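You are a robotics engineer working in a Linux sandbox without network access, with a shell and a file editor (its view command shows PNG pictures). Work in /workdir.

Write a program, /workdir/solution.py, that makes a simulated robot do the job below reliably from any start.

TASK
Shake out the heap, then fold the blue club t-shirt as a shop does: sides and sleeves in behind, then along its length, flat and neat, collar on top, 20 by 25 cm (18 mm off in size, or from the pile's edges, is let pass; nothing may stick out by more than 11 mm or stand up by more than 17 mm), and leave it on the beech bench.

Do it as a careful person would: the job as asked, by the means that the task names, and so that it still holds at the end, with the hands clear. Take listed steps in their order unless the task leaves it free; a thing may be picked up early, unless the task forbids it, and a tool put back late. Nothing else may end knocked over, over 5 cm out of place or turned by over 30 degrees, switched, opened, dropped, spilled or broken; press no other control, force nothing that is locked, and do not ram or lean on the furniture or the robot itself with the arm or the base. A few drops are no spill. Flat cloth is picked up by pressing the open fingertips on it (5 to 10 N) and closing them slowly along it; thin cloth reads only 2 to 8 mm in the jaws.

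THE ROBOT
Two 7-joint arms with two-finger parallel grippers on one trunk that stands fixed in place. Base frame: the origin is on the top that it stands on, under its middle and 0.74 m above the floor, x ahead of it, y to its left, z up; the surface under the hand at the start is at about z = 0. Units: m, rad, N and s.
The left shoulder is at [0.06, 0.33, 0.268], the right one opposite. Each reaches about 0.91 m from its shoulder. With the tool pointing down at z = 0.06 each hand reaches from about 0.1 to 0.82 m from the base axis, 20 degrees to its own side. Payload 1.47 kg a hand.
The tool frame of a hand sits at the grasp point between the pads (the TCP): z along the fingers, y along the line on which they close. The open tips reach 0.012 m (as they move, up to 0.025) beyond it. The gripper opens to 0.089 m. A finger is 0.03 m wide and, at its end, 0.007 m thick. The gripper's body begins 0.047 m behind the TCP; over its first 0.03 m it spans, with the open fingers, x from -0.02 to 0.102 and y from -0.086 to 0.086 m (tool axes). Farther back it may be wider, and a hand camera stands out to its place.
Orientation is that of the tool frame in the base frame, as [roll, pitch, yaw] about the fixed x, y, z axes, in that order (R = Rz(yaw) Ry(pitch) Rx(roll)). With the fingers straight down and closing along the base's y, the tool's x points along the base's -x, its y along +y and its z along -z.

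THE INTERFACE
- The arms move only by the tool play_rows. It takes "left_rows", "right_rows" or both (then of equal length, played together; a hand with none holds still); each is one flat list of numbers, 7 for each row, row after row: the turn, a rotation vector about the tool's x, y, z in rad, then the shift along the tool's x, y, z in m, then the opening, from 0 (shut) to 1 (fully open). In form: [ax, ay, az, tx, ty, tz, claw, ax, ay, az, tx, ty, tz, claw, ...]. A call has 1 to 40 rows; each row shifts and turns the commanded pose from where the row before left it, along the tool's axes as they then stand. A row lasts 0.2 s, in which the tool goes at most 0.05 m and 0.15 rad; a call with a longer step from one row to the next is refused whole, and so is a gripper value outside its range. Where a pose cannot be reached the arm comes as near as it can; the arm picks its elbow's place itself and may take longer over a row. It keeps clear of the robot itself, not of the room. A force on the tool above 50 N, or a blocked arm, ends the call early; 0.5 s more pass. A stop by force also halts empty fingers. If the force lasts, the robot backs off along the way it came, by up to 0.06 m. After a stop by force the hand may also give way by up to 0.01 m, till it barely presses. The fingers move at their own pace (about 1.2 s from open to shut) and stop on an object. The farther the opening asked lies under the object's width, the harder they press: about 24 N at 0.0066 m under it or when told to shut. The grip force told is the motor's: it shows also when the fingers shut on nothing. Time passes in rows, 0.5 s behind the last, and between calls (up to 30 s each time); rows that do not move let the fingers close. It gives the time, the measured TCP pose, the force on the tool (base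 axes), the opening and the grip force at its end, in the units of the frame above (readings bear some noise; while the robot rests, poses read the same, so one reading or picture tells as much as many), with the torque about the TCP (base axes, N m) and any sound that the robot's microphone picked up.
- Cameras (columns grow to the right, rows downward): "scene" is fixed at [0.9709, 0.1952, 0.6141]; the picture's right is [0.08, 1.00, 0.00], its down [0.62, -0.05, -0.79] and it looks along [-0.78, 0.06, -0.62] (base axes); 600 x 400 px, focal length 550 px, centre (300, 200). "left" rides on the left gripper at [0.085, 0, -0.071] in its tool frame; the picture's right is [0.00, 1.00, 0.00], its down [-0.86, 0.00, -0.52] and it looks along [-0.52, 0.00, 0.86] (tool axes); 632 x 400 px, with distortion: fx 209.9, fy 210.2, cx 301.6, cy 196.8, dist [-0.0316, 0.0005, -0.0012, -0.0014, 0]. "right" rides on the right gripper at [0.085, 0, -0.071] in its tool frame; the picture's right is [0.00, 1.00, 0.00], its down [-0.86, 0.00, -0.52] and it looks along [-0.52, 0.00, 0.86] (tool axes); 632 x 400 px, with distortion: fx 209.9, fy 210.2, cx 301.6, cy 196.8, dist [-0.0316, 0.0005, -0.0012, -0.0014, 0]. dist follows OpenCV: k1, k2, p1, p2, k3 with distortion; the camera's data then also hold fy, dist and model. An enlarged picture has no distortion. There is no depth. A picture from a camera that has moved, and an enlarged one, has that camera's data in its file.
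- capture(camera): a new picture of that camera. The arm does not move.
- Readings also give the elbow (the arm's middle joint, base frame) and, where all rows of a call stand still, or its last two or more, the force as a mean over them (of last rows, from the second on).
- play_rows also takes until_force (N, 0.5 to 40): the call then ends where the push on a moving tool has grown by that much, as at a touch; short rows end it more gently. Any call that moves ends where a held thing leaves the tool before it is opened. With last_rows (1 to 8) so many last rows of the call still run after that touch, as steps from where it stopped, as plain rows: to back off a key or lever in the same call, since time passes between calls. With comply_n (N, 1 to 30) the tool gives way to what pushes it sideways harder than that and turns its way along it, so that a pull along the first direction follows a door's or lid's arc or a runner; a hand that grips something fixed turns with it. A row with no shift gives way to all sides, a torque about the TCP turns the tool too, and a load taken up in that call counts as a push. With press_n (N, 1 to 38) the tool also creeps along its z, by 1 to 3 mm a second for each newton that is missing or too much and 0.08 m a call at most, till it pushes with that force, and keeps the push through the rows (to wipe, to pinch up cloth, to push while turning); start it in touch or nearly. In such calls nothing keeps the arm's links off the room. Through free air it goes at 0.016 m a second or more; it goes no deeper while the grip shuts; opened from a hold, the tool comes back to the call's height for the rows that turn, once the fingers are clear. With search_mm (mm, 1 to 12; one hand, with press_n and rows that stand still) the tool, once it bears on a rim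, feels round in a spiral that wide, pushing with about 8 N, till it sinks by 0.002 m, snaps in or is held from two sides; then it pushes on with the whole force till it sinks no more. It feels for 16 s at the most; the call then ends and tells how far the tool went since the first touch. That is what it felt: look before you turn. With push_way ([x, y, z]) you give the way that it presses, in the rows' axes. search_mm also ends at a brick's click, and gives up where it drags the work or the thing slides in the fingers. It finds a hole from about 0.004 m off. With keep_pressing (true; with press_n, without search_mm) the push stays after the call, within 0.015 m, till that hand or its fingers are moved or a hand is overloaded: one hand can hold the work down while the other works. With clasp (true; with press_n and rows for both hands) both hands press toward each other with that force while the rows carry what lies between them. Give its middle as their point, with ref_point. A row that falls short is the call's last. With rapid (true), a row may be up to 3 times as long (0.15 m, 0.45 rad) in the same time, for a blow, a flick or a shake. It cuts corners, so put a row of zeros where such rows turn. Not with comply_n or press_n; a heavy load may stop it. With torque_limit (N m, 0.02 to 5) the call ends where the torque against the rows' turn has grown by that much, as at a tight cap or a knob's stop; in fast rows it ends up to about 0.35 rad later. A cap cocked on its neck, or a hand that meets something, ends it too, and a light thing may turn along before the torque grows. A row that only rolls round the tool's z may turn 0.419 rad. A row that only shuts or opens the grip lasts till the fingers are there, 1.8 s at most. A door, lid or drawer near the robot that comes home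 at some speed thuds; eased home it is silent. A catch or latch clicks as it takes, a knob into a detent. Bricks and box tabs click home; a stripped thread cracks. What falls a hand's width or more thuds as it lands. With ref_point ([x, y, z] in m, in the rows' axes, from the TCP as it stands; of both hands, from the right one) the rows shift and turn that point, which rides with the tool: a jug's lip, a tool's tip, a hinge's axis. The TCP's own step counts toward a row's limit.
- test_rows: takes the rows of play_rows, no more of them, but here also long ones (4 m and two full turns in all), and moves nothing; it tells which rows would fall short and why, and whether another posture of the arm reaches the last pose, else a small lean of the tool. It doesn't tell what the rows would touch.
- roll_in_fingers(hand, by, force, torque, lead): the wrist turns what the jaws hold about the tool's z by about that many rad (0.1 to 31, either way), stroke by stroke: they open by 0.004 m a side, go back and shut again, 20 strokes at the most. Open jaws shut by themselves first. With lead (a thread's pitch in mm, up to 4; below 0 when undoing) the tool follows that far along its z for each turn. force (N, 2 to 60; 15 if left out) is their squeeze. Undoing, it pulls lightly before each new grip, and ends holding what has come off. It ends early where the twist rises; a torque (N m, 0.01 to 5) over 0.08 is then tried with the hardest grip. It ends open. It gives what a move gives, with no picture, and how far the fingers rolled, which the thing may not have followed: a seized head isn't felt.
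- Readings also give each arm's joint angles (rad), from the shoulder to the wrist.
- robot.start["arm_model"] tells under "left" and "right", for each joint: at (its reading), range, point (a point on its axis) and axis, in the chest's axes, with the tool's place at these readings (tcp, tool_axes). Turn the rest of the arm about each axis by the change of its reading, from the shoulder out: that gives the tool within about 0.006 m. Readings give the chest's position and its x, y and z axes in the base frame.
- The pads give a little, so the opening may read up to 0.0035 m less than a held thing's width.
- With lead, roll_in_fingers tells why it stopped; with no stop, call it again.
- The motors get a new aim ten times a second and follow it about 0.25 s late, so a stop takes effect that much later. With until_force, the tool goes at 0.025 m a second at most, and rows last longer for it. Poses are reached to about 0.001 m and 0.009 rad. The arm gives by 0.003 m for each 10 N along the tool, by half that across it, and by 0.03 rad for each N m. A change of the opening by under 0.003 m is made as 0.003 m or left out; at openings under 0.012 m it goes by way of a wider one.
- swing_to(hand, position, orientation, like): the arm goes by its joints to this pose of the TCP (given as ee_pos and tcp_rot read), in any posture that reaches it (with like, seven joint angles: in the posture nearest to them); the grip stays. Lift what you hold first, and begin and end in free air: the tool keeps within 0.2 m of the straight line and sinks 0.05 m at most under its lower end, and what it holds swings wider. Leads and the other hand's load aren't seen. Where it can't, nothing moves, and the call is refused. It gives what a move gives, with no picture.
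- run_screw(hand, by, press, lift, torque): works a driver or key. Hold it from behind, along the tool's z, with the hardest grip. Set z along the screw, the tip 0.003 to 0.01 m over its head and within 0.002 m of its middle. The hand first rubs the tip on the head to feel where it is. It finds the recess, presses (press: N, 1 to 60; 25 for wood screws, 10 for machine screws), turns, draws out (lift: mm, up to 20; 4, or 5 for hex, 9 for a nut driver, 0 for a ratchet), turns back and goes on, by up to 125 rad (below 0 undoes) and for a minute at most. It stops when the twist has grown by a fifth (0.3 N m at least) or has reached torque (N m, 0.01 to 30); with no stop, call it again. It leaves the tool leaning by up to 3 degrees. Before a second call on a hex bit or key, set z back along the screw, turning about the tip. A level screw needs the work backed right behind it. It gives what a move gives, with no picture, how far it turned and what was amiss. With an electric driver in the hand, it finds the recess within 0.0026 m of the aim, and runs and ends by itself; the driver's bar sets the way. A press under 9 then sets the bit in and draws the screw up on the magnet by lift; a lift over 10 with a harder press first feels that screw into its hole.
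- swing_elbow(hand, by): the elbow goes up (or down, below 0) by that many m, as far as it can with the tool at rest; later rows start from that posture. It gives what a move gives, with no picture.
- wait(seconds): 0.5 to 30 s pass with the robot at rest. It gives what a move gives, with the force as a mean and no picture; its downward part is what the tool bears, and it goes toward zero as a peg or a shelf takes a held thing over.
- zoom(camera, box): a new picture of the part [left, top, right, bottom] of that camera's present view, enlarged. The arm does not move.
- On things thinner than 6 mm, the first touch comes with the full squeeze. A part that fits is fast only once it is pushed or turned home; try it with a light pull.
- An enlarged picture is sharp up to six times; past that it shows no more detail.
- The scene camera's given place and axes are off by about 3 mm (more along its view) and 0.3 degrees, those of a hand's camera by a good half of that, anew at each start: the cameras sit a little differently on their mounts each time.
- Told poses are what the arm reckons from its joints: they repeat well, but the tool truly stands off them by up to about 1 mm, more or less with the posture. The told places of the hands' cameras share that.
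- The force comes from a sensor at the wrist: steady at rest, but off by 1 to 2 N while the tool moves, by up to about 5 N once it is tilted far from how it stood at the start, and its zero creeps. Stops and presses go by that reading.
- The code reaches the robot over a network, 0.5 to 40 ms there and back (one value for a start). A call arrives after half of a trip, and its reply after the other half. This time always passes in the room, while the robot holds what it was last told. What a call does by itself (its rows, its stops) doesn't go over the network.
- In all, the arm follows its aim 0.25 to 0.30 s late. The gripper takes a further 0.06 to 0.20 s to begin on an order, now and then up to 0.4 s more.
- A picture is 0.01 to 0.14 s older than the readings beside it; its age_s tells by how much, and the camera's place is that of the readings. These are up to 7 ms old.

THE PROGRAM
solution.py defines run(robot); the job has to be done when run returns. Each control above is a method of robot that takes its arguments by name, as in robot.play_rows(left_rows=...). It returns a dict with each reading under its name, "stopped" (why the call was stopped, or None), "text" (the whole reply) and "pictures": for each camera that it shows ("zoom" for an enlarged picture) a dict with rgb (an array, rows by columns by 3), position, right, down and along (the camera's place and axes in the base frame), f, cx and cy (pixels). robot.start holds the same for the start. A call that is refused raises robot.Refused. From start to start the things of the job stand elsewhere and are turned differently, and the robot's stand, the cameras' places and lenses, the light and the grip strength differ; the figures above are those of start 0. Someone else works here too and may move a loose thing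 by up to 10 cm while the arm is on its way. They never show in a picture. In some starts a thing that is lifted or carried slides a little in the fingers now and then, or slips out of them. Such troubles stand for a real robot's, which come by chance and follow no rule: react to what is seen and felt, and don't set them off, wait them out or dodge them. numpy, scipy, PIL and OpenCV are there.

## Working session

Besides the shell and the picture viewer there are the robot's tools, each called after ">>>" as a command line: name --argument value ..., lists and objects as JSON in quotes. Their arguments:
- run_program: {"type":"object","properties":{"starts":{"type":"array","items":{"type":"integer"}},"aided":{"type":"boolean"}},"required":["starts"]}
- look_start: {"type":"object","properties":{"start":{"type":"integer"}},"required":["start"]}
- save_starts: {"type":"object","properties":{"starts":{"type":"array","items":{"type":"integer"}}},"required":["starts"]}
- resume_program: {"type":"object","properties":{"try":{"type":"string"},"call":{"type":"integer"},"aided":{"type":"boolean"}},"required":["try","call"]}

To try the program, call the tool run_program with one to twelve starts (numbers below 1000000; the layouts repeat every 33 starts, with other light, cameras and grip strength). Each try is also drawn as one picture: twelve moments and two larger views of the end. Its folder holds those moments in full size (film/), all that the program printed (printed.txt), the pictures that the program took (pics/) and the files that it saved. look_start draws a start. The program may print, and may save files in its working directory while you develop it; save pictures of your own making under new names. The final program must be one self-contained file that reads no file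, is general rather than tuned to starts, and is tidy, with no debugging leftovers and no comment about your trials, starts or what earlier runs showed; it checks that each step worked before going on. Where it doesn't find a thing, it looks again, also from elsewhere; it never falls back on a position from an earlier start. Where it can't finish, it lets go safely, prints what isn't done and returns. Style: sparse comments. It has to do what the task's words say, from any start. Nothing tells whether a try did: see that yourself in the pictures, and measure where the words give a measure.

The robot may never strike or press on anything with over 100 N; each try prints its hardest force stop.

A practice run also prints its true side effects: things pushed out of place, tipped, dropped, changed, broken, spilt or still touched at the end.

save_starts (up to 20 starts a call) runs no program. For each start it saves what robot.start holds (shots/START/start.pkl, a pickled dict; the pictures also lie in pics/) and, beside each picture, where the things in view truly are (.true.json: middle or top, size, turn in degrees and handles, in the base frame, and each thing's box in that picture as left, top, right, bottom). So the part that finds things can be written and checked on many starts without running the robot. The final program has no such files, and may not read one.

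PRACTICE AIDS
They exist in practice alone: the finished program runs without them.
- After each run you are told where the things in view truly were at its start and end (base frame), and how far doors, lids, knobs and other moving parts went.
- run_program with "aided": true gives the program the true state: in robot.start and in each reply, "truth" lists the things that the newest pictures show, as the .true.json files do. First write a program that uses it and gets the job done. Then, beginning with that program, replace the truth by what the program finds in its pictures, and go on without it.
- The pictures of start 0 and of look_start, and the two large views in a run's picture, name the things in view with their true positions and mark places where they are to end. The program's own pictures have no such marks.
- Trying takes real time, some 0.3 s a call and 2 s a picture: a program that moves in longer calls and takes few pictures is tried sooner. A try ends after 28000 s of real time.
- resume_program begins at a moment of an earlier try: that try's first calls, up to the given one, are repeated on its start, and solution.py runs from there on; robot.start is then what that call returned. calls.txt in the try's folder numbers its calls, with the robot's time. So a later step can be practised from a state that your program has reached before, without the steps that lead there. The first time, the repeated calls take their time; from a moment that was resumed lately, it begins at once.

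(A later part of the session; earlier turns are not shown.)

```bash
cd /workdir && cat src/c_hold.py
```

```text
OPEN = 0.5           # opening from which a pinch closes
NIP = 0.03           # cloth that a small pinch on an edge gathers
TUCKED = 0.034       # how far from the edge such a pinch ends
LOOSE = 0.18         # opening at which the fingers stroke an edge flat
CREST = 0.018        # height of the pinched ridge over the fingertips
HEM_EDGE, TOP_EDGE = np.array([0.112, 0]), np.array([0.112, 0.463])
INSET = np.array([0, 0.016])
Plan = namedtuple("Plan", "cost grips ways")


class Grip:
    """A pinch at xy that raises a ridge along the given direction; the hand drifts by shift as it closes."""

    def __init__(self, xy, ridge, shift=(0, 0), own=None, claw=OPEN):
        self.xy, self.ridge, self.shift, self.own, self.claw = xy, ridge, np.array(shift, float), own, claw


def corner_grip(corner, own=None):
    return Grip(corner.xy - 0.019 * corner.out, corner.out, -0.007 * corner.out, own)


def pinch_poses(bench, grips):
    poses, cost = upright(bench, {h: (g.xy, 0.008, g.ridge) for h, g in grips.items()})
    return {h: lifted(p + bite(p), claw=grips[h].claw) for h, p in poses.items()}, cost


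class Flip:
    """Two pinches on an edge, carried over a fold while the rest stays on the bench, and then stroked flat."""

    def __init__(self, edges, toward, arcs, stroke, sink=0.0):
        self.toward = toward
        outward = perp(toward) * col(np.sign(dot(edges[0] - edges[1], perp(toward))))
        self.grips = [Grip(edge + (TUCKED - NIP / 2) * toward, s * outward, NIP / 2 * toward, claw=NIP / 0.089)
                      for edge, s in zip(edges, (1, -1))]
        self.paths = [[(0, 0.008)] + [(NIP / 2 + x, z) for x, z in (*arc, (arc[-1][0] + stroke, arc[-1][1] - sink))]
                      for arc in arcs]

    def dealt(self, bench, steps):
        """For both ways of dealing out the hands: the strain at these steps, the grips, and each hand's poses."""
        for order in (HANDS, HANDS[::-1]):
            found = [upright(bench, {h: (g.xy + col(path[i][0]) * self.toward, path[i][1], g.ridge)
                                     for h, g, path in zip(order, self.grips, self.paths)}, 0.02) for i in steps]
            ways = {h: np.array([poses[h] for poses, _ in found]) for h in HANDS}
            cost = sum(np.min([awkwardness(bench, h, w + [0, 0, 0, turn, 0, 0, 0]) for turn in self.turns], 0) for h, w in ways.items())
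            yield Plan(cost + sum(f[1] for f in found), dict(zip(order, self.grips)), ways)

    def strain(self, bench):
        return np.min([plan.cost for plan in self.dealt(bench, self.telling)], 0)

    def reaching(self, hand, p):
        """The pose, leaning across the ridge too if the arm would otherwise be stretched."""
        options = p + col([0, 0.15, -0.15, 0.3, -0.3, 0.45, -0.45]) * np.r_[np.zeros(4), self.toward, 0]
        return options[np.argmin(over(arm_points(hand, options)[1], ARM - 0.005))]

    def plans(self, bench):
        steps = range(len(self.paths[0]))
        found = sorted(self.dealt(bench, steps), key=lambda plan: plan.cost)
        for plan, hand in itertools.product(found, HANDS):
            first, *rest = (p + bite(plan.ways[hand][0]) for p in plan.ways[hand])
            rest = [self.reaching(hand, lifted(p, p[2] + 0.012 * norm(p[4:6]))) for p in rest]
            plan.ways[hand] = [lifted(first, claw=NIP / 0.089), *rest]
        return [plan for plan in found if plan.cost < 0.08 * len(steps)]


class SecondSide(Flip):
    """The side that still lies open goes over the fold line, by its hem corner and its sleeve."""
    kind, telling, turns = "second", (0, -1), (0, np.pi)

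    def __init__(self, edges, fold, toward):
        radii = [dot(fold - edge, toward) - TUCKED for edge in edges]
        arcs = [[(x * radius, z * radius + low * x / 2) for x, z in ((0.4, 0.45), (1, 0.85), (1.6, 0.5), (2, 0))]
                for radius, low in zip(radii, (0.014, 0.018))]
        super().__init__(edges, toward, arcs, 0.045)


class HalfFold(Flip):
    """The shoulders rise and draw back by pull, so that the hem slides after them, and then go down on the hem."""
    kind, telling, turns = "half", (0, 2, -2, -1), (0,)
    PULLS = (0, 0.05, 0.1)

    def __init__(self, edges, hem, collar, toward, pull):
        self.root, self.pull = (edges[0] + edges[1]) / 2 + TUCKED * toward, pull
        self.hem = hem - (0.105 + pull) * toward
        end = dot(self.hem - self.root, toward) - dot(self.root - collar, toward)
        arc = [(0, 0.1), (-pull, 0.23), (end - 0.2, 0.2), (end - 0.09, 0.125), (end - 0.03, 0.06), (end, 0.03)]
        super().__init__(edges, toward, [arc, arc], 0.055, 0.007)

    def strain(self, bench):
        pile = np.array([self.hem + u * perp(self.toward) - v * self.toward
                         for u in np.linspace(-0.1, 0.1, 5) for v in np.linspace(0, 0.24, 5)])
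        taken = bench.in_tubs_place(pile).max(0)
        lacking = over(0.012, bench.room(pile)).max(0)
        return super().strain(bench) + 0.1 * self.pull + 0.3 * over(taken, 0) + 4 * over(taken, 0.02) + 2 * lacking

    def following(self, p, hem):
        """The pose moved and turned along with the hem, which has slid to where it is seen."""
        turn = wrap(heading(hem - self.root) - heading(self.hem - self.root))
        return pose(hem + (p[:2] - self.hem) @ np.array([way(turn), perp(way(turn))]), p[2], p[3] + turn, p[4:6])


class Cone:
    """One pinch to hang the shirt from."""
    kind = "cone"

    def __init__(self, hand, grip):
        self.hand, self.grips = hand, {hand: grip}
        self.sort = self.kind, hand

    def plans(self, bench):
        return plan_cone(bench, self.hand, HANDS)


class Hold:
    """Two pinches and how the cloth is to be laid down, in (toward the left hand, behind the hands)."""
    taut, shakes, wipe, sides, farthest = True, 2, 0.0, (1, -1), {}

    def __init__(self, left, right):
        self.grips = {"left": left, "right": right}
        self.line = left.xy - right.xy
        self.span = norm(self.line)

    def plans(self, bench):
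        return plan_lay(bench, self)

    def paths(self, width):
        """For each hand its steps as (across, behind, height); neither goes farther back than its cloth needs."""
        behind, z = np.array(self.path).T
        behind = {h: np.minimum(behind, self.farthest.get(h, 1)) for h in HANDS}
        half = np.sqrt(width ** 2 - (behind["left"] - behind["right"]) ** 2) / 2
        return {h: np.c_[SIDE[h] * half, behind[h], z] for h in HANDS}

    def swept(self):
        """Where the hanging cloth comes down to the height of things on the bench."""
        left, right = (path[::-1] for path in self.paths(self.span).values())
        points = []
        for across, drop, _ in self.cloth:
            line = right + (left - right) * (0.5 + across / self.span)
            points.append((across, np.interp(drop + TUB_Z, line[:, 2], line[:, 1])))
        return points


class BlindHold(Hold):
    """By two corners of unknown kind."""
    kind = sort = "blind"

    def __init__(self, left, right):
        super().__init__(left, right)
        self.span = min(self.span + 0.02, 0.54)
        self.drop = np.interp(self.span, (0.32, 0.5), (0.43, 0.32))
        self.path = trailing(self.drop, 0.07)
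        self.cloth = [(x * np.interp(b, (0, 1), (self.span / 2 + 0.02, 0.15)), b * self.drop, 1 - 0.5 * b)
                      for x in (-1, -0.5, 0, 0.5, 1) for b in (0, 0.33, 0.67, 1)]

    def look_ahead(self, places):
        for s in (1, -1):
            ends = [placed(places, s * self.span / 2, 0), placed(places, -s * 0.1, 0.25)]
            places.cost += 0.6 * pinch_strain(places.bench, *ends[::s], unit(ends[0] - ends[1]))


class SideHold(Hold):
    """By the hem and the shoulder of one side, to lay the shirt front up with the other side trailing flat.

    With swap it is laid so that the hands can change ends for the next hold."""
    kind, front, drag = "side", True, 0.08

    def __init__(self, left, right, tee, swap=False):
        super().__init__(left, right)
        self.span, self.middle = norm(left.own - right.own), (left.own + right.own) / 2
        across = unit(left.own - right.own)
        self.axes = np.array([across, perp(across) * np.sign(across[1])])
        self.collar_hand = HANDS[bool(across[1] < 0) != swap]
        self.path = trailing(self.local(TEE)[:, 1].max(), self.drag)
        z = np.clip(self.local(HEM * [-1, 1])[1] + 0.03, self.path[1][1], self.path[0][1])
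        behind = np.interp(z, *np.array(self.path)[::-1].T[::-1])
        self.path.insert(1, (behind, z))
        self.farthest = {HANDS[bool(across[1] > 0)]: behind}
        body = [(u, v, 0.7) for u in (-0.177, -0.09, 0, 0.12) for v in (0, 0.12, 0.24, 0.35, 0.47)]
        sleeve = [(-u, v, 0.4) for u, v in (CUFF, SLEEVE, (0.22, 0.4))]
        self.cloth = [(*self.local((u, v)), weight) for u, v, weight in body + sleeve]
        same_face = 1 if dot(perp(-tee.right), self.line) > 0 else -1
        self.sides = [same_face if tee.front == self.front else -same_face]
        self.site = self.collar_hand, -self.sides[0] if swap else self.sides[0]
        self.sort = self.site, swap

    def local(self, uv):
        return (np.array(uv) - self.middle) @ self.axes.T - [0, CREST]

    def laid(self, place):
        """The shirt as it will lie, with the trailing side as its right."""
        hem, up, right = (placed(place, *self.local(uv)) for uv in ((0, 0), (0, 1), (-1, 0)))
        return Tee(hem, up - hem, right - hem, self.front)

    def look_ahead(self, places):
        tee = self.laid(places)
        ends = [tee.at(TOP_EDGE - INSET), tee.at(HEM_EDGE + INSET)]
        places.cost += 3 * pinch_strain(places.bench, *ends[::SIDE[self.collar_hand]], tee.up)


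class FirstSide(SideHold):
    """By the ends of a fold line, to lay the shirt front down with that side lying folded on its back."""
    kind, taut, shakes, wipe, front, drag = "first", False, 1, 0.03, False, 0.06

    def __init__(self, left, right, tee):
        super().__init__(left, right, tee)
        self.path[-1] = (0, 0.01)

    def look_ahead(self, places):
        bench, tee = places.bench, self.laid(places)
        for failed in bench.shunned:
            places.cost += 0.05 * np.exp(-((norm(tee.hem - failed.hem) + 0.3 * norm(tee.up - failed.up)) / 0.06) ** 2)
        edges = [tee.at(HEM + [0, 0.02]), tee.at(SLEEVE)]
        places.cost += 1.5 * SecondSide(edges, tee.at((WIDTH / 2, 0)), -tee.right).strain(bench)
        places.keep(1800)
        tee = self.laid(places)
        strip = [tee.at((u, 0.473)) for u in (-0.08, 0.08)], tee.hem, tee.at((0, COLLAR[1])), -tee.up
        places.cost += 1.5 * np.min([HalfFold(*strip, pull).strain(bench) for pull in HalfFold.PULLS], 0)


def fold_sites(bench):
    """What the whole fold would cost, for each hand at the collar and each way of laying the first side."""
    costs = {}
    for hand, s in itertools.product(HANDS, (1, -1)):
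        tee = Tee(np.zeros(2), np.array([0, 1.0]), np.array([s, 0.0]), True)
        ends = [Grip(tee.at(own), tee.up, own=own) for own in (TOP_EDGE - INSET, HEM_EDGE + INSET)]
        hold = FirstSide(*ends[::SIDE[hand]], tee)
        costs[hold.site] = plan_lay(bench, hold)[0].cost
    note("SITES", {k: round(float(v), 3) for k, v in costs.items()})  # dev
    return costs


def edge_anchor(shape, tee, own):
    """How surely the seen outline runs along the flat shirt's hem or shoulder at own, and a pinch there."""
    part = np.argsort(norm(TEE_RING - own))[:7]
    weight, seen = tee.match(shape, part, 0.016)
    up = np.array([0, 1 if own[1] > 0.2 else -1])
    out = tee.turned(up)
    point = tee.at(own) + out * np.median(dot(seen - tee.at(TEE_RING[part]), out))
    return np.mean(weight), Grip(point - INSET[1] * out, out, own=own - INSET * up)


def corner_anchor(shape, tee, own):
    """How well a seen corner matches that one of the flat shirt, and a pinch there."""
    out = unit(own - [0, 0.2])

    def match(corner):
        return np.exp(-(norm(corner.xy - tee.at(own)) / 0.085) ** 2 - (1 - dot(corner.out, tee.turned(out))) ** 2 / 0.3)

    corner = max(shape.corners, key=match)
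    return match(corner), corner_grip(corner, own - 0.019 * out)


def side_anchors(shape, tee):
    """The likeliest pinches at the hem and at the shoulder of the shirt's right side, as (sureness, grip)."""
    def best(anchors, shares):
        return sorted(((share * sure, grip) for (sure, grip), share in zip(anchors, shares)), key=lambda a: -a[0])[:3]

    hem = [edge_anchor(shape, tee, np.array([u, 0])) for u in (0.075, 0.1, 0.125, 0.15)] + [corner_anchor(shape, tee, HEM)]
    top = [edge_anchor(shape, tee, np.array([u, np.interp(u, (0.066, SEAM[0], SLEEVE[0]), (0.478, SEAM[1], SLEEVE[1]))]))
           for u in (0.075, 0.1, 0.135, 0.18)] + [corner_anchor(shape, tee, SLEEVE)]
    return best(hem, (0.8, 1, 0.97, 0.9, 0.85)), best(top, (0.85, 1, 0.95, 0.75, 0.45))


def flat_side(shape, tee):
    """The outline fitted to the hem, side and shoulder on its right, and how well each of them fits."""
    u, v = TEE_RING.T
    stretches = ((v < 0.002) & (u > -0.03), (np.abs(u - HEM[0]) < 0.002) & (v < 0.27), (v > 0.43) & (u > -0.03) & (u < 0.18))
    snug = tee.snug(shape, np.any(stretches, 0), (0.02, 0.015, 0.01, 0.008, 0.008))
    fits = [snug.match(shape, part, 0.008)[0].mean() for part in stretches]
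    note("  flat side", np.array(fits))  # dev
    return snug, np.array(fits)


def first_sides(shape, tee):
    """The holds at the fold line of the right side, if that side lies flat and square."""
    tee, fits = flat_side(shape, tee)
    sure, grips = zip(*(edge_anchor(shape, tee, own) for own in (HEM_EDGE, TOP_EDGE)))
    note("  fold line", np.array(sure))  # dev
    return [FirstSide(*grips[::s], tee) for s in (1, -1) if (fits > [0.75, 0.8, 0.45]).all() and min(sure) > 0.75]


def second_sides(shape, tee):
    """The fold of the open side, if the first side lies straight and the open one flat."""
    tee, fits = flat_side(shape, tee)
    own, out = tee.own(shape.outline), shape.out @ np.array([tee.right, tee.up]).T
    folded = own[(own[:, 0] < -0.05) & (own[:, 1] > 0.03) & (own[:, 1] < 0.43)]
    if fits.min() < 0.4 or len(folded) < 100:
        return []
    slope, offset = np.polyfit(folded[:, 1], folded[:, 0], 1)
    wavy = np.abs(folded[:, 0] - offset - slope * folded[:, 1]).max()
    ends = offset + slope * np.array([0, TOP_EDGE[1]])
    spill = -TEE_GRID.at(TEE_DEPTH, own).min()
    sleeve = np.argmax(own[:, 0] - 0.5 * np.abs(own[:, 1] - SLEEVE[1]))
    note("FIRST", fits, wavy, ends, spill, own[sleeve])  # dev
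    if wavy > 0.012 or np.abs(ends + WIDTH / 2).max() > 0.019 or np.ptp(ends) > 0.024 or own[sleeve, 0] < 0.2:
        return []
    side = own[(out[:, 0] > 0.7) & (own[:, 0] > 0.13) & (np.abs(own[:, 1] - 0.03) < 0.02), 0]
    edges = [tee.at((np.median(side) if len(side) else HEM[0], 0.02)), shape.outline[sleeve] - 0.004 * tee.right]
    toward = -unit(tee.turned((1, -slope)))
    return [SecondSide(edges, tee.at((offset, 0)) - (WIDTH - 0.003) * toward, toward)]


def half_folds(shape, up):
    """The folds along the length, if the side folds have left a neat strip."""
    box = Box(shape, up)
    own = box.outline
    note("STRIP", box.size, box.proud, box.filled, [np.round([own[m, 0].min(), own[m, 0].max()], 3).tolist() for m in (np.abs(own[:, 1] - v) < 0.02 for v in (-0.2, -0.1, 0, 0.1, 0.19)) if m.any()])  # dev
    if abs(box.size[0] - WIDTH) > 0.014 or box.size[1] < 0.46 or max(box.proud[0], box.proud[2]) > 0.012:
        return []
    top = own[own[:, 1] > box.size[1] / 2 - 0.06]
    sides = own[np.abs(own[:, 1] - box.size[1] / 2 + 0.055) < 0.015, 0]
    edges = [box.at(u, top[np.argsort(np.abs(top[:, 0] - u))[:5], 1].max()) for u in (sides.min() + 0.022, sides.max() - 0.022)]
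    hem, collar = box.at(0, -box.size[1] / 2), box.at(0, top[:, 1].max())
    return [HalfFold(edges, hem, collar, -box.up, pull) for pull in HalfFold.PULLS]
```

```bash
cd /workdir && cat src/d_ops.py; cat build.sh; cat ed.py
```

```text
PRESS = 7
EMPTY = 0.0007       # jaws narrower than this hold nothing
# Poses of the left hand from which the bench is viewed; the right hand mirrors them.
SURVEYS = np.array([[pose((0.3, 0.15), 0.48, 0, (0.28, 0), 1), pose((0.42, 0.27), 0.48, 0, (0.45, 0), 1),
                     pose((0.28, 0.59), 0.46, 0.5, (0.1, 0.15), 1)],
                    [pose((0.36, 0.42), 0.48, 0.3, (0.4, 0.2), 1), pose((0.32, 0.2), 0.48, 0, (0, 0), 1),
                     pose((0.45, 0.15), 0.42, -0.4, (0.5, -0.2), 1)]])


def resting(hand, turn=0.25):
    return pose(SHOULDER[hand] + 0.36 * way(turn * SIDE[hand]), 0.33, turn * SIDE[hand], claw=1)


class Handler:
    """Looks at the shirt, picks it up and puts it down."""

    def __init__(self, robot):
        self.arms = Arms(robot)
        self.bench, self.spot, self.held, self.barred = None, None, [], set()

    def survey(self):
        """Maps the bench and finds the shirt on it, from further places if need be."""
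        pics = []
        for views in SURVEYS:
            for p in views:
                self.go({h: p * [1, s, 1, s, 1, s, 1] for h, s in SIDE.items()})
                pics += [self.arms.picture(h) for h in HANDS]
            try:
                self.bench = Bench(pics, self.bench)
            except Trouble:
                continue
            self.spot = self.bench.grid.points()[self.bench.shirt].mean(0)
            return
        raise Stuck("the shirt is not to be seen on the bench")

    def view(self, hand):
        out = self.spot - SHOULDER[hand]
        xy = SHOULDER[hand] + unit(out) * np.clip(norm(out) - 0.03, 0.34, 0.52)
        if norm(xy) < 0.24:
            xy = np.array([np.sqrt(0.24 ** 2 - xy[1] ** 2), xy[1]])
        sight = self.spot - xy - 0.06 * unit(out)
        lean = 0.3 * unit(out) + unit(sight) * np.arctan2(norm(sight), 0.63)
        self.go({other(hand): resting(other(hand)), hand: pose(xy, 0.51, heading(out), lean, 1)})
        return self.arms.picture(hand)

    def go(self, goals):
        travel = self.arms.travel
        return travel(goals) or travel({h: resting(h) for h in HANDS}) and travel(goals)

    def rest(self):
        try:
            self.go({h: resting(h) for h in HANDS})
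        except Trouble:
            self.recover()

    def look(self):
        """Views the whole shirt from above with one hand, the other standing aside."""
        arms, grid = self.arms, Grid(*WORLD, 0.004)
        if self.spot is None:
            self.survey()
        for _ in range(3):
            hand = min(HANDS, key=lambda h: abs(norm(self.spot - SHOULDER[h]) - 0.47))
            whole, self.spot = self.view(hand), None
            found = Shape.find(whole, grid)
            xy, near = grid.points()[found], morph(found, cv2.MORPH_DILATE, 3)
            self.spot = (xy.min(0) + xy.max(0)) / 2
            cut = near & (sample(past_fingers(whole), grid.pixels(whole)) == 0)
            if cut.sum() < 8:
                break
            note("  cut off", cut.sum())  # dev
            self.spot += 0.05 * unit(grid.points()[cut].mean(0) - self.spot)
        pixels = grid.pixels(whole)[near]
        low, size, tile = pixels.min(0), np.ptp(pixels, axis=0), np.array([142, 90])
        count = np.ceil((size - 6) / (tile - 6)).astype(int)
        tiles = []
        for index in np.ndindex(*count):
            corner = low + size / 2 - tile / 2 + (index - (count - 1) / 2) * (tile - 6)
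            corner = np.clip(corner, 0, np.array(whole["rgb"].shape[1::-1]) - tile)
            if ((pixels > corner + 3) & (pixels < corner + tile - 3)).all(1).any():
                tiles.append(arms.zoom(hand, [*corner, *(corner + tile)]))
        shape = Shape(whole, tiles)
        self.looks = getattr(self, "looks", 0) + 1  # dev
        pickle.dump((whole, tiles, getattr(arms, "truth", None)), open(f"look{self.looks:02d}.pkl", "wb"))  # dev
        note("LOOK", self.looks, arms.state["clock"], hand, "area", shape.area, [{k: v for k, v in t.items() if k in ("lies_open", "top_z", "own_corners", "neck") or k == "centre" and "tub" in t["name"]} for t in getattr(arms, "truth", [])])  # dev
        if self.bench.tub_moved([whole, arms.picture(other(hand))]):
            self.survey()
        return shape

    def inspect(self, up):
        """Measures the pile from two places side by side close over it, or else from the usual view."""
        arms, rim = self.arms, np.c_[self.spot + 0.18 * way(np.arange(12) * np.pi / 6), np.full(12, 0.02)]
        for hand in sorted(HANDS, key=lambda h: abs(norm(self.spot - SHOULDER[h]) - 0.55)):
            out = unit(self.spot - SHOULDER[hand])
            xy = SHOULDER[hand] + out * np.clip(norm(self.spot - SHOULDER[hand]) - 0.05, 0.3, 0.68)
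            first, second = (pose(xy + s * SIDE[hand] * perp(out), 0.3, heading(out), 0.3 * out, 1) for s in (0.06, -0.06))
            if (knock(self.bench, np.array([first, second])).any()
                    or not self.go({other(hand): resting(other(hand), 0.9), hand: first}) or not arms.can({hand: [second]})):
                continue
            whole = arms.picture(hand)
            pair = [arms.zoom(hand, framing(whole, rim))]
            arms.move({hand: [second]})
            pair.append(arms.zoom(hand, framing(arms.picture(hand), rim)))
            self.piles = getattr(self, "piles", 0) + 1  # dev
            pickle.dump((whole, pair, up, getattr(arms, "truth", None)), open(f"pile{self.piles:02d}.pkl", "wb"))  # dev
            note("INSPECT", self.piles, arms.state["clock"], hand, [(t["top_z"], norm(np.diff(np.array(t["corners"])[:3, :2], axis=0)).round(3).tolist(), t["corners"], t["own_corners"], t["neck"]) for t in getattr(arms, "truth", []) if "neck" in t])  # dev
            return Pile(Shape(whole, pair, 0.012), up, pair)
        return Pile(self.look(), up)

    def poise(self, ways):
        """Takes the hands over their first poses; gives the ways as the arms can go them from there, or None."""
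        for turned in turn_wrists(self.bench, ways)[:2]:
            goals = {h: resting(h, 0.9) for h in HANDS if h not in turned} | hovers(self.bench, part(turned, 0))
            key = np.round([*goals.values(), *part(turned, -1).values()], 2).tobytes()
            if key in self.barred:
                continue
            self.barred.add(key)
            if self.go(goals) and self.arms.can({h: [lifted(w[0], w[0][2] + 0.04), *w] for h, w in turned.items()}):
                self.barred.remove(key)
                return turned

    def pinch(self, poses, grips):
        arms = self.arms
        arms.move({h: [lifted(p, p[2] + 0.04), p] for h, p in poses.items()})
        count = 1 + int(max(norm(g.shift) for g in grips.values()) / 0.0072)
        paths = {}
        for hand, grip in grips.items():
            p = arms.pose(hand)
            paths[hand] = [p] * 4 + [pose(p[:2] + t * grip.shift, p[2], p[3], p[4:6], (1 - t) * p[6])
                                     for t in np.linspace(0, 1, count + 1)[1:]]
        arms.play(paths, press_n=PRESS)
        self.check_hold(grips)

    def check_hold(self, hands):
        if min(self.arms.gap(h) for h in hands) < EMPTY:
            raise Trouble("the fingers are empty")

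    def withdraw(self, ways):
        """Goes the last of their ways with the fingers empty, and from there up into free air."""
        ways = {h: [*w, lifted(w[-1], w[-1][2] + 0.06)] for h, w in ways.items()}
        clear = hovers(self.bench, part(ways, -1))
        try:
            self.arms.move({h: [*w, clear[h]] for h, w in ways.items()})
        except Trouble:
            if any(self.arms.pose(h)[2] < CLEAR_Z - 0.04 for h in ways):
                raise

    def release(self, hands, wipe=np.zeros(2), claw=OPEN):
        """Opens the fingers, drawing them along wipe so that the pinched ridge lies down, and lifts them clear."""
        ways = {}
        for hand in hands:
            p = self.arms.pose(hand)
            z = max(p[2], 0.025 * norm(p[4:6]) + 0.006)
            ways[hand] = [pose(p[:2] + t * wipe, z, p[3], p[4:6], claw) for t in ((0.1, 0.3, 0.65, 1) if wipe.any() else (0,))]
            ways[hand].append(lifted(ways[hand][-1], z + 0.015))
        self.withdraw(ways)

    def shake(self, ways, count):
        def jolts(top):
            low = lifted(top, top[2] - 0.09)
            return [top] + [low, low, top, top] * count

        self.arms.move({h: [*w, *jolts(w[-1])] for h, w in ways.items()}, 0.091)

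    @staticmethod
    def cone_way(hand, start, place):
        yaw = heading(place.trail) + np.pi * round((start[3] - heading(place.trail)) / np.pi)
        shaken = placed(place, 0, 0.35)
        toward = shaken - start[:2]
        points = [start, airborne(hand, start[:2] + unit(toward) * min(0.1, norm(toward)), max(start[2], 0.25), start[3]),
                  airborne(hand, shaken, CONE + 0.04, yaw)]
        return points + [airborne(hand, placed(place, 0, behind), z, yaw) for behind, z in CONE_PATH]

    def lay_cone(self, hand, points):
        self.shake({hand: points[1:3]}, 2)
        self.check_hold([hand])
        self.arms.move({hand: points[3:]}, 0.06)
        self.release([hand])
        self.spot, self.held = (points[3][:2] + points[-1][:2]) / 2, [points[-1][:2]]

    def cone(self, hold, place):
        """Lifts the shirt by one point, shakes it out and trails it along the bench; False if out of reach."""
        (hand, start), = pinch_poses(self.bench, hold.grips)[0].items()
        ways = self.poise({hand: self.cone_way(hand, start, place)})
        if ways:
            self.pinch(part(ways, 0), hold.grips)
            self.lay_cone(hand, ways[hand])
        return bool(ways)

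    @staticmethod
    def carry_ways(hold, place, starts, width):
        """The hands' ways from their pinches: up, over to where the cloth is shaken, and down along the hold's path."""
        before, after = (wrap(heading(line) - np.pi / 2) for line in (hold.line, place.across))
        top, turn, shaken = hold.path[0][1], after - before, placed(place, 0, hold.path[0][1] / 2)
        middle = (starts["left"][:2] + starts["right"][:2]) / 2
        ways = {}
        for hand, path in hold.paths(width).items():
            steps = [(middle + share * (shaken - middle) + SIDE[hand] * width / 2 * perp(way(before + turn * share)), z, share)
                     for share, z in ((0.05, top / 2), (0.45, top + 0.02), (0.73, top + 0.03), (1, top + 0.04))]
            steps += [(placed(place, across, behind), z, 1) for across, behind, z in path]
            poses = [airborne(hand, xy, z, starts[hand][3] + turn * share) for xy, z, share in steps]
            ways[hand] = [starts[hand]] + [lifted(p, max(p[2], 0.005 + 0.025 * norm(p[4:6]))) for p in poses]
        return ways

    def carry(self, hold, place):
        """Lifts the shirt by two points, shakes it out and lays it down at the place; False if out of reach."""
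        arms, starts = self.arms, pinch_poses(self.bench, hold.grips)[0]
        span = hold.span if hold.taut else norm(starts["left"][:2] - starts["right"][:2]) + 0.003
        reached = self.poise(self.carry_ways(hold, place, starts, span))
        if not reached:
            return False

        def spanning(width):
            ways = self.carry_ways(hold, place, starts, width)
            return {h: [np.r_[p[:3], q[3], p[4:]] for p, q in zip(ways[h], reached[h])] for h in HANDS}

        self.pinch(part(reached, 0), hold.grips)
        width = min(span, norm(hold.line)) - 0.015 if hold.taut else span
        arms.move(part(spanning(width), slice(1, 5)), 0.08 if hold.taut else 0.045)
        if hold.taut:
            apart = place.across * (span + 0.07 - width) / 2
            arms.move({h: [arms.pose(h) + np.r_[SIDE[h] * apart, np.zeros(5)]] for h in HANDS}, 0.005, until_force=2.5)
            width = norm(arms.pose("left")[:2] - arms.pose("right")[:2]) - 0.016
            note("  taut", hold.span, norm(hold.line), width + 0.016)  # dev
        ways = spanning(width)
        self.shake(part(ways, slice(4, 5)), hold.shakes)
        self.check_hold(HANDS)
        arms.picture("scene")  # dev
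        arms.move({h: [w[5], *w[5:]] for h, w in ways.items()}, 0.045 if hold.taut else 0.035)
        if not hold.taut: [arms.picture(c) for c in ("scene", "left", "right")]  # dev
        self.release(HANDS, -hold.wipe * place.trail)
        self.spot, self.held = placed(place, 0, hold.path[0][1] / 2), [w[-1][:2] for w in ways.values()]
        return True

    def flip(self, fold, plan):
        """Carries an edge over its fold and strokes it flat; False if out of reach."""
        arms, ways = self.arms, self.poise(plan.ways)
        if not ways:
            return False
        self.pinch(part(ways, 0), plan.grips)
        [arms.picture(c) for c in ("left", "right")]  # dev
        ways = {h: [lifted(p, claw=0) for p in w[1:]] for h, w in ways.items()}
        if fold.kind == "half":
            arms.move(part(ways, slice(3)), 0.025)
            self.check_hold(HANDS)
            arms.picture("scene")  # dev
            seen = [xy for xy in (hem_middle(arms.picture(h), fold.hem, fold.toward) for h in HANDS) if xy is not None]
            hem = np.mean(seen or [fold.hem], 0)
            ways = {h: [fold.following(p, hem) for p in w[3:]] for h, w in ways.items()}
        arms.move(part(ways, slice(-1)), 0.025)
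        [arms.picture(c) for c in ("scene", "left", "right")]  # dev
        ahead = np.r_[0.006 * fold.toward, 0, 0, 0, 0, LOOSE]
        strokes = {h: np.linspace(*w[-2:], 4) + ahead for h, w in ways.items()}
        arms.move(part(strokes, slice(1)))
        self.withdraw(part(strokes, slice(1, None)))
        self.spot = fold.hem - LENGTH / 2 * fold.toward if fold.kind == "half" else self.spot + 0.08 * fold.toward
        self.held = []
        return True

    def pat(self, pile, with_fold):
        """Presses the pile flat with the fingertips of one hand; False if out of reach."""
        plans = []
        for hand, (ridge, dislike) in itertools.product(HANDS, ((pile.up, 0), (pile.right, 0.01))):
            poses, cost = upright(self.bench, {hand: (pile.humps(with_fold), 0.006, ridge)})
            plans.append((cost.mean() + dislike, hand, poses[hand]))
        for _, hand, poses in sorted(plans, key=lambda plan: plan[0]):
            points = []
            for p in poses:
                p = lifted(p, p[2] + 0.012 * norm(p[4:6]), OPEN)
                points += [lifted(p, 0.06), lifted(p, 0.02), p, p, lifted(p, 0.06)]
            ways = self.poise({hand: points})
            if ways:
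                note("PAT", hand, poses[:, :2])  # dev
                self.withdraw(ways)
                return True
        return False

    def drag_tub(self, hand, first, last):
        arms = self.arms
        arms.move({hand: [lifted(first, 0.11)]})
        if arms.move({hand: [first]}, 0.01, until_force=5):
            raise Trouble("the tub's wall is not between the fingers")
        arms.play({hand: [lifted(first, claw=0)]})
        self.check_hold([hand])
        self.bench.tub_home = self.bench.tub_home or self.bench.tub
        arms.move({hand: [last]}, 0.025)
        self.release([hand], claw=0.6)

    def slide_tub(self, goals, worth):
        """Slides the tub by its wall to the goal that is worth most, and maps the bench anew."""
        plans = []
        for cost, hand, first, last in plan_tub(self.bench, goals) if len(goals) else ():
            cost = cost - worth
            plans.append((cost.min(), hand, [lifted(first, claw=0.6), last[cost.argmin()]]))
        try:
            for cost, hand, points in sorted(plans, key=lambda plan: plan[0])[:8]:
                note("  slide", cost, hand, *points)  # dev
                ways = self.poise({hand: points})
                if ways and abs(ways[hand][1][3] - ways[hand][0][3]) < 0.05:
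                    if not self.bench.tub_moved([self.arms.picture(h) for h in HANDS]):
                        self.drag_tub(hand, *ways[hand])
                    break
        except (Trouble, self.arms.robot.Refused) as trouble:
            note("TROUBLE", str(trouble))  # dev
            self.recover()
        self.survey()

    def recover(self):
        """Puts down whatever is still held, and takes the hands clear."""
        arms = self.arms
        holding = [h for h in HANDS if arms.claw[h] < 0.1 and arms.gap(h) > EMPTY and arms.pose(h)[2] > 0.12]
        keeper = max(holding, key=arms.gap, default=None)
        try:
            self.release([h for h in HANDS if h != keeper])
            if keeper:
                arms.travel({other(keeper): resting(other(keeper), 0.9)})
                for place in plan_cone(self.bench, keeper, HANDS):
                    points = self.cone_way(keeper, arms.pose(keeper), place)
                    if knock(self.bench, np.array(points[1:])).max() < 0.01 and arms.can({keeper: points[1:]}):
                        return self.lay_cone(keeper, points)
                arms.move({keeper: [airborne(keeper, WORK_SPOT, z, arms.pose(keeper)[3]) for z in (0.45, 0.12)]})
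                self.release([keeper])
        except (Trouble, arms.robot.Refused) as trouble:
            note("recover:", str(trouble))  # dev
            arms.open_hands()
#!/bin/sh
cd /workdir && cat src/a_base.py src/b_see.py src/b_tee.py src/c_plan.py src/c_hold.py src/d_ops.py src/e_main.py > solution.py
def edit(p,*pairs):
    s=open(p).read()
    for a,b in pairs:
        if isinstance(a,tuple):
            i=s.index(a[0]); j=s.index(a[1],i) if a[1] else len(s); s=s[:i]+b+s[j:]
        else:
            assert s.count(a)==1,(p,a,s.count(a)); s=s.replace(a,b)
    open(p,'w').write(s)
```

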